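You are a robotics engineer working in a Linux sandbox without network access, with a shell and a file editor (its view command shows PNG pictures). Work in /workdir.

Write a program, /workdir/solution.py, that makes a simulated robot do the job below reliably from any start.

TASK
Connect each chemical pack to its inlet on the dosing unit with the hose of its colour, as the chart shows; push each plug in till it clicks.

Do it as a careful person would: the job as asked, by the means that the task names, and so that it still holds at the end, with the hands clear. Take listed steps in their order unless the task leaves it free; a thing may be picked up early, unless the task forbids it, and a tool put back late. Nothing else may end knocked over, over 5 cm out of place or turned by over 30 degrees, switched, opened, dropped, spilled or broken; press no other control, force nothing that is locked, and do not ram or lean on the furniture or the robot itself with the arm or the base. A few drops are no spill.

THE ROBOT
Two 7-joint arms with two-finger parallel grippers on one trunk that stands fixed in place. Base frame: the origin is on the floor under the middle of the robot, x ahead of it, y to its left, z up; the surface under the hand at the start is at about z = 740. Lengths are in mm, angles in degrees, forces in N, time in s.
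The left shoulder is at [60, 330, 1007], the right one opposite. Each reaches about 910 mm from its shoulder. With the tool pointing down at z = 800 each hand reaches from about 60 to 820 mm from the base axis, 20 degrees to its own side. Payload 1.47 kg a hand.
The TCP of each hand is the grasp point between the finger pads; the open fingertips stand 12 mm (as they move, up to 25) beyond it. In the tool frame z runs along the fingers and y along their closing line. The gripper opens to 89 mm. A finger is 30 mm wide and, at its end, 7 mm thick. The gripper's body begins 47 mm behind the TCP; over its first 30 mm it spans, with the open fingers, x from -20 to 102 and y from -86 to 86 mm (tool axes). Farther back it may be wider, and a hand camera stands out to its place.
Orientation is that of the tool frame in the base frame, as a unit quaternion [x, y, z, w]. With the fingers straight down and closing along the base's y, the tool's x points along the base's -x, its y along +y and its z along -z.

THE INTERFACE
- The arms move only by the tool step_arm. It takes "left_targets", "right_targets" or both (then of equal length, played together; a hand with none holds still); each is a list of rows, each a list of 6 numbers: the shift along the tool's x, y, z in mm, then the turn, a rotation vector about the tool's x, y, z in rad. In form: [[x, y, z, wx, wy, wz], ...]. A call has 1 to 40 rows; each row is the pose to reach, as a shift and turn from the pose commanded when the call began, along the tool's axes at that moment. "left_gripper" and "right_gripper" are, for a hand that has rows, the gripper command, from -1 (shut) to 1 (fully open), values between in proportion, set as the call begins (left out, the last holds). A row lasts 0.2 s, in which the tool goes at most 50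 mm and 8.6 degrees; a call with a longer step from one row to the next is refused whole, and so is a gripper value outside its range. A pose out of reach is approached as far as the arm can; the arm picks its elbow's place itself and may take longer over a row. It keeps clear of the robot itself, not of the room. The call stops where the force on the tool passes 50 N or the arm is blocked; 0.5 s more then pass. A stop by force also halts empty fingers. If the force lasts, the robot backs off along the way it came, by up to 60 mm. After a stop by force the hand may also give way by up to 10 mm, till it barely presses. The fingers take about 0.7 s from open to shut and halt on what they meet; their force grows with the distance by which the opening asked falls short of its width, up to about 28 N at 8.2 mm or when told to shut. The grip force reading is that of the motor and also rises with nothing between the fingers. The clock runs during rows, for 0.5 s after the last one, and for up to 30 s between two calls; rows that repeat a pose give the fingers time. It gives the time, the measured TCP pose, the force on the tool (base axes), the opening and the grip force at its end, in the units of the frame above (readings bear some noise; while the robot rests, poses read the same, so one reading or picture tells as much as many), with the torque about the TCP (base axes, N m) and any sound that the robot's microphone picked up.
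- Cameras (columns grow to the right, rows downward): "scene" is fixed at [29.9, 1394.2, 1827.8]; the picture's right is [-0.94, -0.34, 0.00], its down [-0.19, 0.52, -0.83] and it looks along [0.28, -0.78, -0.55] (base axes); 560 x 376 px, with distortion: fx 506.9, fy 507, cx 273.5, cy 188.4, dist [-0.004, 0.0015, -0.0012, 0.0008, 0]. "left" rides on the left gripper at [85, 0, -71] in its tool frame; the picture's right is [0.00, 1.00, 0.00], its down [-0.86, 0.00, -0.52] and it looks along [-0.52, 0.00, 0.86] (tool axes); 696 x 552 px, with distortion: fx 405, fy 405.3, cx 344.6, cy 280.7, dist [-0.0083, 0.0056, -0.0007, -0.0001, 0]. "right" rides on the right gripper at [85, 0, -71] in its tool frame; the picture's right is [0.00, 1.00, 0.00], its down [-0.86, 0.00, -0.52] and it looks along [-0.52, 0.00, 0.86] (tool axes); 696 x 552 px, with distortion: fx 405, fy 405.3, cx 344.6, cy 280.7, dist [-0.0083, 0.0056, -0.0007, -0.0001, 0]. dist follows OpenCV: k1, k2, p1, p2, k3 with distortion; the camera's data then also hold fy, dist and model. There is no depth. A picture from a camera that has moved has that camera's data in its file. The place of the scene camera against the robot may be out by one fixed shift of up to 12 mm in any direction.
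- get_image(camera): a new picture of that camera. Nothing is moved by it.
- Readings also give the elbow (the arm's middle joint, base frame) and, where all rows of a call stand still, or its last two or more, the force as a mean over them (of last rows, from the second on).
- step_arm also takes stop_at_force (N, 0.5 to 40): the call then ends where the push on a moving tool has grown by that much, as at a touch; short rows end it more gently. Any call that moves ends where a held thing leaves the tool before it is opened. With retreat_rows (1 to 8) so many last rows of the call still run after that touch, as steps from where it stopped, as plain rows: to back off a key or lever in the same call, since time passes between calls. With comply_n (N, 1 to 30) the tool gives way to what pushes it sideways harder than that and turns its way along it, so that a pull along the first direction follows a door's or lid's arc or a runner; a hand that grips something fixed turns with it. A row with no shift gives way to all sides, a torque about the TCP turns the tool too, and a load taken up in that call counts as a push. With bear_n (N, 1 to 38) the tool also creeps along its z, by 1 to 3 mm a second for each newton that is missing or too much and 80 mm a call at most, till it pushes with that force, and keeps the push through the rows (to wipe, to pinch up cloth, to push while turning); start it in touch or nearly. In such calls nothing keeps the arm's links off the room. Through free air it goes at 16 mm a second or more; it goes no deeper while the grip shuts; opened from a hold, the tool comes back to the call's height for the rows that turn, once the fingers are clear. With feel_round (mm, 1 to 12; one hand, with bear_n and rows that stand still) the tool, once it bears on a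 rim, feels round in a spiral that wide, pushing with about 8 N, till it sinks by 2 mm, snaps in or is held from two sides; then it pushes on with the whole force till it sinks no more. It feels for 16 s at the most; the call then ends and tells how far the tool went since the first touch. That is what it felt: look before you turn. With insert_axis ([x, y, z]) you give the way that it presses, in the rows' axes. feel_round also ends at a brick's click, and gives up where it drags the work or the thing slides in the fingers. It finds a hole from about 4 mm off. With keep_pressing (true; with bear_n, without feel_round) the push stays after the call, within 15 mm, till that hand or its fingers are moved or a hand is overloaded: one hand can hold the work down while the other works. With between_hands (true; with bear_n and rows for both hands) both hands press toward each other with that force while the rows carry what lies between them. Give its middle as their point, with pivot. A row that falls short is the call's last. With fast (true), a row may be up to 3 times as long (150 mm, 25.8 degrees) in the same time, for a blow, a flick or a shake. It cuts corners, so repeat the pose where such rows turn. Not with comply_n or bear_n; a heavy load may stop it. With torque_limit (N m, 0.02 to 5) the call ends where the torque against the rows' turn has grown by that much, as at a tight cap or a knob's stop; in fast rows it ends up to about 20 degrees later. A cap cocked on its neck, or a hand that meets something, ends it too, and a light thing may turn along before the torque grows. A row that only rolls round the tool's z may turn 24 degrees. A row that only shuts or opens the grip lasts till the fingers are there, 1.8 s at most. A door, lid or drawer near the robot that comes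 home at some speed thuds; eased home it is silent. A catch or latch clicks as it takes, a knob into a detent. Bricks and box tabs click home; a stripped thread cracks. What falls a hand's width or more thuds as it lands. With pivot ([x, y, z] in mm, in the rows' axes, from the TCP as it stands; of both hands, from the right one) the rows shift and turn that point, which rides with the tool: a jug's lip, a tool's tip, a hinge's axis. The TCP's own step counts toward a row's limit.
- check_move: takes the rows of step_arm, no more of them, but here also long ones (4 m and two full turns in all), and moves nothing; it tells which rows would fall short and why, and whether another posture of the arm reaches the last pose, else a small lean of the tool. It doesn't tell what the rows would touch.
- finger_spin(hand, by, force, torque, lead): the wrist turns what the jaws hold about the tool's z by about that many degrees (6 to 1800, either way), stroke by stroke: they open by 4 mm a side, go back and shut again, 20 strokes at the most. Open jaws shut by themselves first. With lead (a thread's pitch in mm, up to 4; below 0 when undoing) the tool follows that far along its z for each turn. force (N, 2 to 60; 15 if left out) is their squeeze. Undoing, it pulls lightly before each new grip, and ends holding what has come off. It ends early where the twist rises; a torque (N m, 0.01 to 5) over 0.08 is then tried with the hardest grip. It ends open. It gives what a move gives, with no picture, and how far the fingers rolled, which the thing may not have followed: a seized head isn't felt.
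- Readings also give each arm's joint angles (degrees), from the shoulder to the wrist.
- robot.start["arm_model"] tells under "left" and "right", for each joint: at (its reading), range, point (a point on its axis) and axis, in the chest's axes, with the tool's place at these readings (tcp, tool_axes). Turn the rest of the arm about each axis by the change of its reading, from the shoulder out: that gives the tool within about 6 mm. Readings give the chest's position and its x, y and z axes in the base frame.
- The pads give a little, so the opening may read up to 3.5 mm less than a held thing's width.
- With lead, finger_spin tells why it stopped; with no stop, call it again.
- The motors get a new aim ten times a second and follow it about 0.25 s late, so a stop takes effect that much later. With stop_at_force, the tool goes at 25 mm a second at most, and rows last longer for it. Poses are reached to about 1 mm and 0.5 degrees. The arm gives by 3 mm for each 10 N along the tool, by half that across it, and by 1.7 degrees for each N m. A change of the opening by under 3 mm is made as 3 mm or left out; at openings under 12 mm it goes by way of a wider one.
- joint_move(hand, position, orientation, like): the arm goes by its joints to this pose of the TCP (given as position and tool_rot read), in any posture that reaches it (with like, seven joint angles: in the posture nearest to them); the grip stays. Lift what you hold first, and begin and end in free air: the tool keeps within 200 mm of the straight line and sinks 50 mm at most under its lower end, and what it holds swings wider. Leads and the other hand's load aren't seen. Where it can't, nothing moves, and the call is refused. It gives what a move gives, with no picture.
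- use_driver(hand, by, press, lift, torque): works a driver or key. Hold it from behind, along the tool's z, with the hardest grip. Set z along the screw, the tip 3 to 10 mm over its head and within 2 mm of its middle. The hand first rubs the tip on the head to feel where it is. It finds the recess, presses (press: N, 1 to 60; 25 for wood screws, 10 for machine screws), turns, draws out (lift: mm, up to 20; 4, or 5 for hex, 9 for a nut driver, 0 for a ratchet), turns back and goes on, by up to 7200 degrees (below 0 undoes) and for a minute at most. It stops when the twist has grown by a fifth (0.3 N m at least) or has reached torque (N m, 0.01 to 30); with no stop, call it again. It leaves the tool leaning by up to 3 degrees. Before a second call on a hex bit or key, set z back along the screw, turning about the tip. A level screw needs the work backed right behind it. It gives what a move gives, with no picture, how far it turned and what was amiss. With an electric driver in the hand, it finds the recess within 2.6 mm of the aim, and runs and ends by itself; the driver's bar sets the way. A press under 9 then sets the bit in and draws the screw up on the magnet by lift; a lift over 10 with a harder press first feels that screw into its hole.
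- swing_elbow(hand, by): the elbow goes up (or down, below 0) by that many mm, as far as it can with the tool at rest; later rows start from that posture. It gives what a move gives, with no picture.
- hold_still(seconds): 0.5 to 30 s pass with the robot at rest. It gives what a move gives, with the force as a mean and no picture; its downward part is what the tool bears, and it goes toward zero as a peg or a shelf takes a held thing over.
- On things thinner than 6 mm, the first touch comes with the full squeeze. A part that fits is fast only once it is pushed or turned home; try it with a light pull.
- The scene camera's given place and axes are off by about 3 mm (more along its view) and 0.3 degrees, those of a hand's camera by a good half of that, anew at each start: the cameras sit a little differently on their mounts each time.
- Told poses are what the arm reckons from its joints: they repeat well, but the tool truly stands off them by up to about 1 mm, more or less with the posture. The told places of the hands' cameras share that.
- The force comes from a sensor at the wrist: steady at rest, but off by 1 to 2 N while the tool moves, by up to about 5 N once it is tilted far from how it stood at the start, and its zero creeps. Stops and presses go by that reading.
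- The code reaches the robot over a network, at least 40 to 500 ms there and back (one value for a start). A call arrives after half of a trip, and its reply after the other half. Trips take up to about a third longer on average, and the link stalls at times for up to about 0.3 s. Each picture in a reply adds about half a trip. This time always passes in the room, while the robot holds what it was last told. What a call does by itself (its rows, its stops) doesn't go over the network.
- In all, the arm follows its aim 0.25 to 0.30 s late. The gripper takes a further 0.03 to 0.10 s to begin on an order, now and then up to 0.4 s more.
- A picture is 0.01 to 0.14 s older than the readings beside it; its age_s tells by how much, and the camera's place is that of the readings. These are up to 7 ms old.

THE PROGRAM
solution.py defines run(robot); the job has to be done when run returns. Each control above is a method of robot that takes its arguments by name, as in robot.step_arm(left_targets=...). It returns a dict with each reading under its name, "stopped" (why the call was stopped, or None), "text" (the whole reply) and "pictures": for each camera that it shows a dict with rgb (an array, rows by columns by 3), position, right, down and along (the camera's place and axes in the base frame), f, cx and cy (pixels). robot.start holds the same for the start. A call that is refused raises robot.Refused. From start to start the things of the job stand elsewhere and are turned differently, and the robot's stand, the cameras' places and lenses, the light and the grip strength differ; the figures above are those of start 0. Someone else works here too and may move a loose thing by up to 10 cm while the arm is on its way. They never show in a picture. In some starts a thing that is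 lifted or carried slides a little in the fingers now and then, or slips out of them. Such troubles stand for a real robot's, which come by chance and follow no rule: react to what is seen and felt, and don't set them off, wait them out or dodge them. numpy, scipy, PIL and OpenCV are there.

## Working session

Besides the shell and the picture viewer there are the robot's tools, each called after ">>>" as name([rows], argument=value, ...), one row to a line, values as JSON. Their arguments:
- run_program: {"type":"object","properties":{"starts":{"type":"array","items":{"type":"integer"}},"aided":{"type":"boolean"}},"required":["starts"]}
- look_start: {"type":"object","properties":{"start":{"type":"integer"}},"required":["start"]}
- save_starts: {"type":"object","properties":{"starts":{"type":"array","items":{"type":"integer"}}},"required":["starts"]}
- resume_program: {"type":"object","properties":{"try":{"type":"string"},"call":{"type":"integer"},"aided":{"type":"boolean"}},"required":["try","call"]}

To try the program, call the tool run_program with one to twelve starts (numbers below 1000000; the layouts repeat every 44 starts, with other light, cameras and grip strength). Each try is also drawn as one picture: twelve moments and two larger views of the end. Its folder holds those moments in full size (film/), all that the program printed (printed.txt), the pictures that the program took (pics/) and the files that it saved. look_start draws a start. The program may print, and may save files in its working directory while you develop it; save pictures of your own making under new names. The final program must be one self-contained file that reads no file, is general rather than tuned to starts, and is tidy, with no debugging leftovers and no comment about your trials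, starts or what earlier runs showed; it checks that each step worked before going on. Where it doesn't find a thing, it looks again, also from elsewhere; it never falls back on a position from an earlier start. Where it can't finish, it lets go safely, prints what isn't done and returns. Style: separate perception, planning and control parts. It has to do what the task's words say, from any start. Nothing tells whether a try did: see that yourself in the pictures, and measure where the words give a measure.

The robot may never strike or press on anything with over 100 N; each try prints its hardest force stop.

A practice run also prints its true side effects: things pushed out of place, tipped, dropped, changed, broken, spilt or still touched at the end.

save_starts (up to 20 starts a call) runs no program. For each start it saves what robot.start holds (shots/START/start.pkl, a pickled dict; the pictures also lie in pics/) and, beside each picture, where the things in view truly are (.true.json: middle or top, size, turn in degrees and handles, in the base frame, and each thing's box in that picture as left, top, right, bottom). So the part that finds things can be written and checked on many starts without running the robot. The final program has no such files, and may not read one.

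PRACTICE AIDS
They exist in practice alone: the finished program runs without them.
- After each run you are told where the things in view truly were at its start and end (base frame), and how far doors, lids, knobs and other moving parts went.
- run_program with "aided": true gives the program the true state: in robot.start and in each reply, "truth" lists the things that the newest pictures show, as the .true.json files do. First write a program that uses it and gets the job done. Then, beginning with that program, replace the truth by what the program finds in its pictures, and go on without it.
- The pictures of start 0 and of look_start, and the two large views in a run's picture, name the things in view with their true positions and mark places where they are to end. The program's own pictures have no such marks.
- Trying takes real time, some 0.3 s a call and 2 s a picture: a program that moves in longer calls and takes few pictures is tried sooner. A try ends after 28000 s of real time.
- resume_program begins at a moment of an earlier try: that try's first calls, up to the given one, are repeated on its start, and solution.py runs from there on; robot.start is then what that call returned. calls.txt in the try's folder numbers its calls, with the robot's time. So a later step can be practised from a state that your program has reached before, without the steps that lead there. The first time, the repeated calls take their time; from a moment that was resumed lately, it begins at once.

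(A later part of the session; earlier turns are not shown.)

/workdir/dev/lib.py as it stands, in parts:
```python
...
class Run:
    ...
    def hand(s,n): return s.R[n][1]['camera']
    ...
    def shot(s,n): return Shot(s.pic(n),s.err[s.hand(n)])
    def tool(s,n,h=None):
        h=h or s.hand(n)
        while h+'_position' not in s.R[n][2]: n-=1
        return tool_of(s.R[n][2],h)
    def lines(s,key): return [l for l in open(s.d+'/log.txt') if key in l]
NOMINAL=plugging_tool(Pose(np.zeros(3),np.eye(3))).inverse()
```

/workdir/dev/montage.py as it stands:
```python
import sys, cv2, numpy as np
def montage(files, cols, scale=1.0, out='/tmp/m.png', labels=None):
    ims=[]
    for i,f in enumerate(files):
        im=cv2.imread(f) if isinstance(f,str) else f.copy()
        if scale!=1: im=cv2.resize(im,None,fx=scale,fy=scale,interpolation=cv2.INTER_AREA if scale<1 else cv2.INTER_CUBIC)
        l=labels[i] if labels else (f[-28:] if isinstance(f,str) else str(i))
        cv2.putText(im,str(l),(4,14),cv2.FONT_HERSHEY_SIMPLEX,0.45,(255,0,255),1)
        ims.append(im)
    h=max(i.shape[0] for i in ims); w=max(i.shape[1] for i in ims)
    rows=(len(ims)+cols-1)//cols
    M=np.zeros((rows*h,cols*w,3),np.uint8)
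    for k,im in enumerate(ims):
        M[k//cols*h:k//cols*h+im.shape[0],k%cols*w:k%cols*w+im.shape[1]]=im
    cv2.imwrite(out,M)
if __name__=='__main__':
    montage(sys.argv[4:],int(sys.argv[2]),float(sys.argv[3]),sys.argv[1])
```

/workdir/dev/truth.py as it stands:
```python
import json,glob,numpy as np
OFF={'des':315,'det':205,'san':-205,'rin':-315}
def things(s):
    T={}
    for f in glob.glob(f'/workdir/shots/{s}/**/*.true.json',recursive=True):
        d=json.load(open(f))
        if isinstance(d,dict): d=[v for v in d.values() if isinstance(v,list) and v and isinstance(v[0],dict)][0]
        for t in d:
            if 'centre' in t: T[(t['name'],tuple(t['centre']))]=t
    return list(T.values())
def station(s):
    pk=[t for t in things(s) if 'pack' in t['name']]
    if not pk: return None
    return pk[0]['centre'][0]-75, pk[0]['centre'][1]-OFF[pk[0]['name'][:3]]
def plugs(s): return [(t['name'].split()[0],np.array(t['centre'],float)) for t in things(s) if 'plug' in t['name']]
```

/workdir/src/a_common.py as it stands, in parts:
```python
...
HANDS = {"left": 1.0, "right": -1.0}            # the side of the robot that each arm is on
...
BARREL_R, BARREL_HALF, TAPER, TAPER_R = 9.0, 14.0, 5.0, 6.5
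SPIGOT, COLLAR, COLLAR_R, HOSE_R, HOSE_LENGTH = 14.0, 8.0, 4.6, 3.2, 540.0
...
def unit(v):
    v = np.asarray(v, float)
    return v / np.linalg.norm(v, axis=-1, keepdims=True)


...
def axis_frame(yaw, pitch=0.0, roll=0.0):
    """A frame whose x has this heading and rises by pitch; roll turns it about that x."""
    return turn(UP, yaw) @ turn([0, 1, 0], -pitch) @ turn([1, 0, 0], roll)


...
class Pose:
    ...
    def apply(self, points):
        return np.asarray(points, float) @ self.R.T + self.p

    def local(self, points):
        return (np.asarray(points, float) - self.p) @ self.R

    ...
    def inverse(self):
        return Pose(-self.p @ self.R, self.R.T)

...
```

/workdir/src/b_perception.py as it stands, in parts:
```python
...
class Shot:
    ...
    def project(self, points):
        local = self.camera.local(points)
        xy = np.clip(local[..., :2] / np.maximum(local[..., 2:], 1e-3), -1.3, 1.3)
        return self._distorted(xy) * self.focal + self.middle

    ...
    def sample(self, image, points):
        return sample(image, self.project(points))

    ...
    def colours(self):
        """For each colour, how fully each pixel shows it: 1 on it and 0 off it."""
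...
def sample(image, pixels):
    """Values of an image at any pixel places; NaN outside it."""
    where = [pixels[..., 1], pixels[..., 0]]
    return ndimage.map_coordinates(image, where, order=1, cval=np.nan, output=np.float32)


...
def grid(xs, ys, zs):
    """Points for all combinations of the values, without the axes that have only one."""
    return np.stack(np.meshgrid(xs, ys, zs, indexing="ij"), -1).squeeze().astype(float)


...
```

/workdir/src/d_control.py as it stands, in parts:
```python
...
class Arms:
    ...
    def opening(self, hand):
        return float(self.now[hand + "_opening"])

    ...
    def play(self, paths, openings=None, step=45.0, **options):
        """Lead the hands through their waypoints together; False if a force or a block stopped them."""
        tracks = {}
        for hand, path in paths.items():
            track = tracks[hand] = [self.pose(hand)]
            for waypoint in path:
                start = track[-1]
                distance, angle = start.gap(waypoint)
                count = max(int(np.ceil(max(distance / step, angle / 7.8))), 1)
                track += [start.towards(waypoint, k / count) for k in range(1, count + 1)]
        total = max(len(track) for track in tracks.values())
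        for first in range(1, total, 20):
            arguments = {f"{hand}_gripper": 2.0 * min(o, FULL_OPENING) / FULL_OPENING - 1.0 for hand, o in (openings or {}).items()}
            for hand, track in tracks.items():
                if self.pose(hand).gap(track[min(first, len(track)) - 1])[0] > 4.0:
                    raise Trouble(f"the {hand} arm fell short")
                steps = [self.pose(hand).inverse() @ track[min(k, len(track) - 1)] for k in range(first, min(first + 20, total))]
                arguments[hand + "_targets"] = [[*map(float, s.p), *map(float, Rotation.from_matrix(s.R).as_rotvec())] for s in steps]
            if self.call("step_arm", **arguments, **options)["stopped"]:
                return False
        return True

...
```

```bash
cd /workdir; cat > /tmp/a.py <<'E'
exec(open('/workdir/dev/lib.py').read())
import re
ims=[];labs=[]
for name in ('009_start6','009_start9'):
    r=Run(name)
    for l in r.lines('fit hand'):
        n=int(re.search(r'\((\d+)\)',l).group(1)); col=re.search(r'Plug\((\w+)',l).group(1)
        sh=r.shot(n); T=r.tool(n); P=T@NOMINAL
        eye=P.local(sh.camera.p); d=unit(-eye*[1,0,1]); up=np.array([-d[2],0,d[0]])
        us=np.arange(26,-16,-0.2); ys=np.arange(-12,12.01,0.2)
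        pts=P.apply(us[:,None,None]*up+ys[None,:,None]*np.array([0,1,0]))
        uv=sh.project(pts).astype(np.float32)
        im=cv2.remap(np.ascontiguousarray(sh.rgb[...,::-1]),uv[...,0],uv[...,1],cv2.INTER_CUBIC)
        im=np.clip(255*(im/255.)**0.7,0,255).astype(np.uint8)
        st=sample(sh.colours[col],uv)[:,50:71].mean(1)
        g=np.full((len(us),50,3),255,np.uint8)
        for i,v in enumerate(st): cv2.circle(g,(int(v*48),i),0,(0,0,0))
        for q in ([14,0,9],[-14,0,4.6],[-22,0,4.6]):
            ray=np.array(q)-eye; t=-(eye@d)/(ray@d); u=(eye+t*ray)@up; i=int((26-u)/0.2)
            cv2.line(g,(0,i),(50,i),(255,0,255),1); im[i,:25]=(255,0,255)
        ims.append(np.hstack([im,g])); labs.append(f'{name[-1]}:{n}')
montage(ims,8,1.1,'/tmp/m.png',labels=labs)
E
python3 /tmp/a.py
```

```text
(no output)
```

View /tmp/m.png

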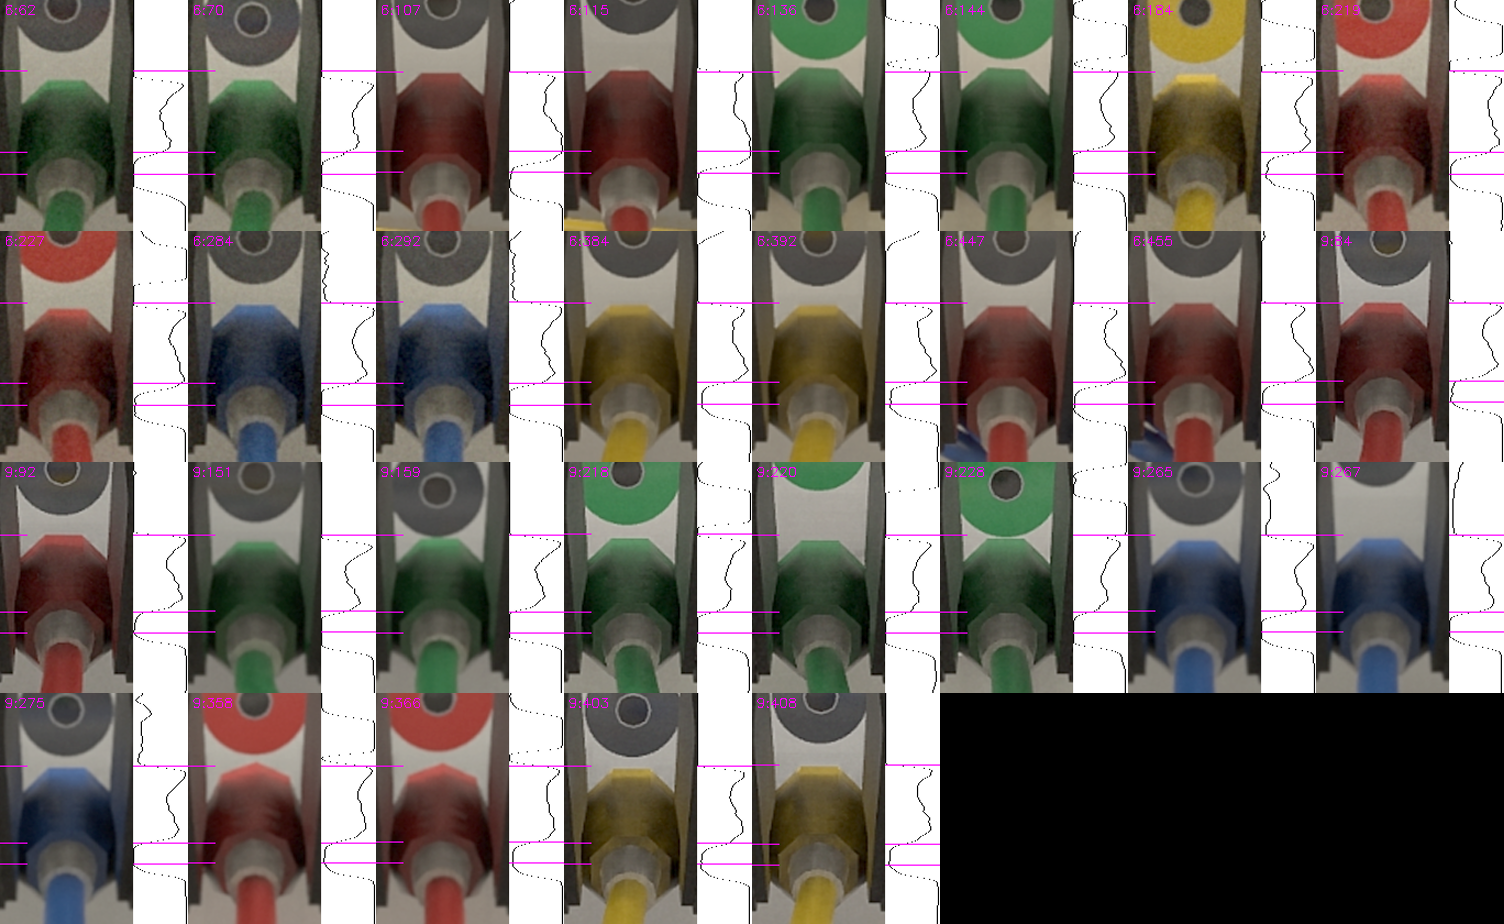

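```bash
cd /workdir; cat > /tmp/a.py <<'E'
exec(open('/workdir/dev/lib.py').read())
import re
RIDGE=np.array([[BARREL_HALF,0,BARREL_R],[-BARREL_HALF,0,COLLAR_R],[-BARREL_HALF-COLLAR,0,HOSE_R]]); SG=np.array([-1,1,-1.])
for name in ('009_start6','009_start9'):
    r=Run(name); plug=None
    for l in open(r.d+'/log.txt'):
        if '> connect' in l:
            v=[float(x) for x in re.search(r'Plug\(\w+ P\(([^)]*)\)',l).group(1).replace('|',' ').split()]
            plug=Pose(np.array([v[0],v[1],749.0]),axis_frame(v[3])); n0=int(l.split()[0][1:]); hand=re.search(r'Grasp\(plug (\w+)',l).group(1)
            n=n0+1
            while not (r.R[n][0]=='step_arm' and r.R[n][1].get(hand+'_gripper')==-1): n+=1
            held=r.tool(n,hand).inverse()@plug
        if 'fit hand' not in l: continue
        n=int(re.search(r'\((\d+)\)',l).group(1)); col=re.search(r'Plug\((\w+)',l).group(1)
        sh=r.shot(n); T=r.tool(n); h=Pose(held.p*[1,0,1],NOMINAL.R@axis_frame(0,np.degrees(np.arcsin((NOMINAL.R.T@held.R[:,0])[2])))); P=T@h
        eye=P.local(sh.camera.p); d=unit(-eye*[1,0,1]); up=np.array([-d[2],0,d[0]])
        us=np.arange(-3,3.01,0.1); out=[]
        for q,s in zip(RIDGE,SG):
            pts=P.apply(q+us[:,None,None]*up+np.linspace(-1.5,1.5,5)[None,:,None]*np.array([0,1,0]))
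            st=sh.sample(sh.colours[col],pts).mean(1); g=s*ndimage.gaussian_filter1d(st,4,order=1)
            out.append(us[np.argmax(g)])
        print(name[-1],n,hand[0],col[0],np.round(out,1),'diff front-hose %.1f front-collar %.1f'%(out[0]-out[2],out[0]-out[1]),'open',r.R[n-1][2].get(hand+'_opening'))
E
python3 /tmp/a.py
```

```text
6 62 l g [-0.9  0.2 -0.9] diff front-hose 0.0 front-collar -1.1 open 17.8
6 70 l g [-0.9 -0.2 -0.9] diff front-hose 0.0 front-collar -0.7 open 17.8
6 107 r r [-0.2 -1.8 -2.5] diff front-hose 2.3 front-collar 1.6 open 17.8
6 115 r r [ 0.3 -2.3 -2.4] diff front-hose 2.7 front-collar 2.6 open 17.8
6 136 r g [ 1.5  1.1 -0.2] diff front-hose 1.7 front-collar 0.4 open 18.1
6 144 r g [1.4 1.3 0.1] diff front-hose 1.3 front-collar 0.1 open 18.1
6 184 l y [-1.  -0.9 -1.5] diff front-hose 0.5 front-collar -0.1 open 17.8
6 219 l r [-0.5 -0.3 -1. ] diff front-hose 0.5 front-collar -0.2 open 17.8
6 227 l r [-1.2 -0.9 -1.4] diff front-hose 0.2 front-collar -0.3 open 17.8
6 284 l b [-1.1 -0.9 -1.8] diff front-hose 0.7 front-collar -0.2 open 17.8
6 292 l b [-0.9 -0.7 -1.6] diff front-hose 0.7 front-collar -0.2 open 17.8
6 384 r y [-0.1  0.4 -0.5] diff front-hose 0.4 front-collar -0.5 open 17.8
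6 392 r y [-0.1  0.3 -0.6] diff front-hose 0.5 front-collar -0.4 open 17.8
6 447 r r [-0.7  0.7  0.1] diff front-hose -0.8 front-collar -1.4 open 17.8
6 455 r r [-0.1  1.2  0.8] diff front-hose -0.9 front-collar -1.3 open 17.8
9 84 r r [-0.4  0.2 -0.4] diff front-hose 0.0 front-collar -0.6 open 17.6
9 92 r r [-0.6 -0.1 -0.6] diff front-hose 0.0 front-collar -0.5 open 17.6
9 151 l g [-1.3 -0.8 -2.3] diff front-hose 1.0 front-collar -0.5 open 17.6
9 159 l g [-0.5 -0.1 -1. ] diff front-hose 0.5 front-collar -0.4 open 17.6
9 218 r g [-0.5  0.2 -0.6] diff front-hose 0.1 front-collar -0.7 open 17.6
9 220 r g [-0.8 -0.2 -1.1] diff front-hose 0.3 front-collar -0.6 open 17.6
9 228 r g [-0.9  0.2 -0.7] diff front-hose -0.2 front-collar -1.1 open 17.6
9 265 l b [-0.7 -0.5 -1.3] diff front-hose 0.6 front-collar -0.2 open 17.6
9 267 l b [-0.3 -0.1 -0.9] diff front-hose 0.6 front-collar -0.2 open 17.6
9 275 l b [-0.1  0.3 -0.5] diff front-hose 0.4 front-collar -0.4 open 17.6
9 358 l r [ 0.4  0.8 -0.2] diff front-hose 0.6 front-collar -0.4 open 18.9
9 366 l r [ 0.2  0.4 -0.4] diff front-hose 0.6 front-collar -0.2 open 18.9
9 403 r y [-0.9 -0.5 -1.2] diff front-hose 0.3 front-collar -0.4 open 17.6
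9 408 r y [-0.5  0.  -0.6] diff front-hose 0.1 front-collar -0.5 open 17.6
```

```bash
cd /workdir; cat > /tmp/a.py <<'E'
exec(open('/workdir/dev/lib.py').read())
import truth
ims=[];labs=[]
for name,s in (('009_start6',6),('009_start9',9)):
    r=Run(name); F,c=truth.station(s)
    ns=[int(l.split()[0][1:]) for l in r.lines('< look_over')]
    for n in (ns[9],ns[-1]):
        xs=np.arange(F+10,F-400,-1.0); ys=np.arange(c+760,c-760,-1.0)
        P=grid(xs,ys,[750.0]); out=np.zeros(P.shape,np.uint8)
        for k in (n-1,n):
            sh=r.shot(k); uv=sh.project(P).astype(np.float32)
            im=cv2.remap(np.ascontiguousarray(sh.rgb[...,::-1]),uv[...,0],uv[...,1],cv2.INTER_LINEAR)
            m=(HANDS[r.hand(k)]*(P[...,1]-c)>=0); out[m]=im[m]
        for a,b in ((315,30),(205,-30),(90,-205),(-90,-315)):
            R=(a-b)/2; st=36+(540-np.pi*R)/2
            pts=[(d,y) for y in (a,b) for d in np.arange(0,st,10)]+[(st+R*np.sin(t),(a+b)/2+R*np.cos(t)) for t in np.linspace(0,np.pi,40)]
            for d,y in pts: cv2.circle(out,(int(760-y),int(10+d)),1,(255,0,255),-1)
        ims.append(out); labs.append(f'{name} #{n} F{F} c{c}')
montage(ims,1,0.85,'/tmp/m.png',labels=labs)
E
python3 /tmp/a.py
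```

```text
(no output)
```

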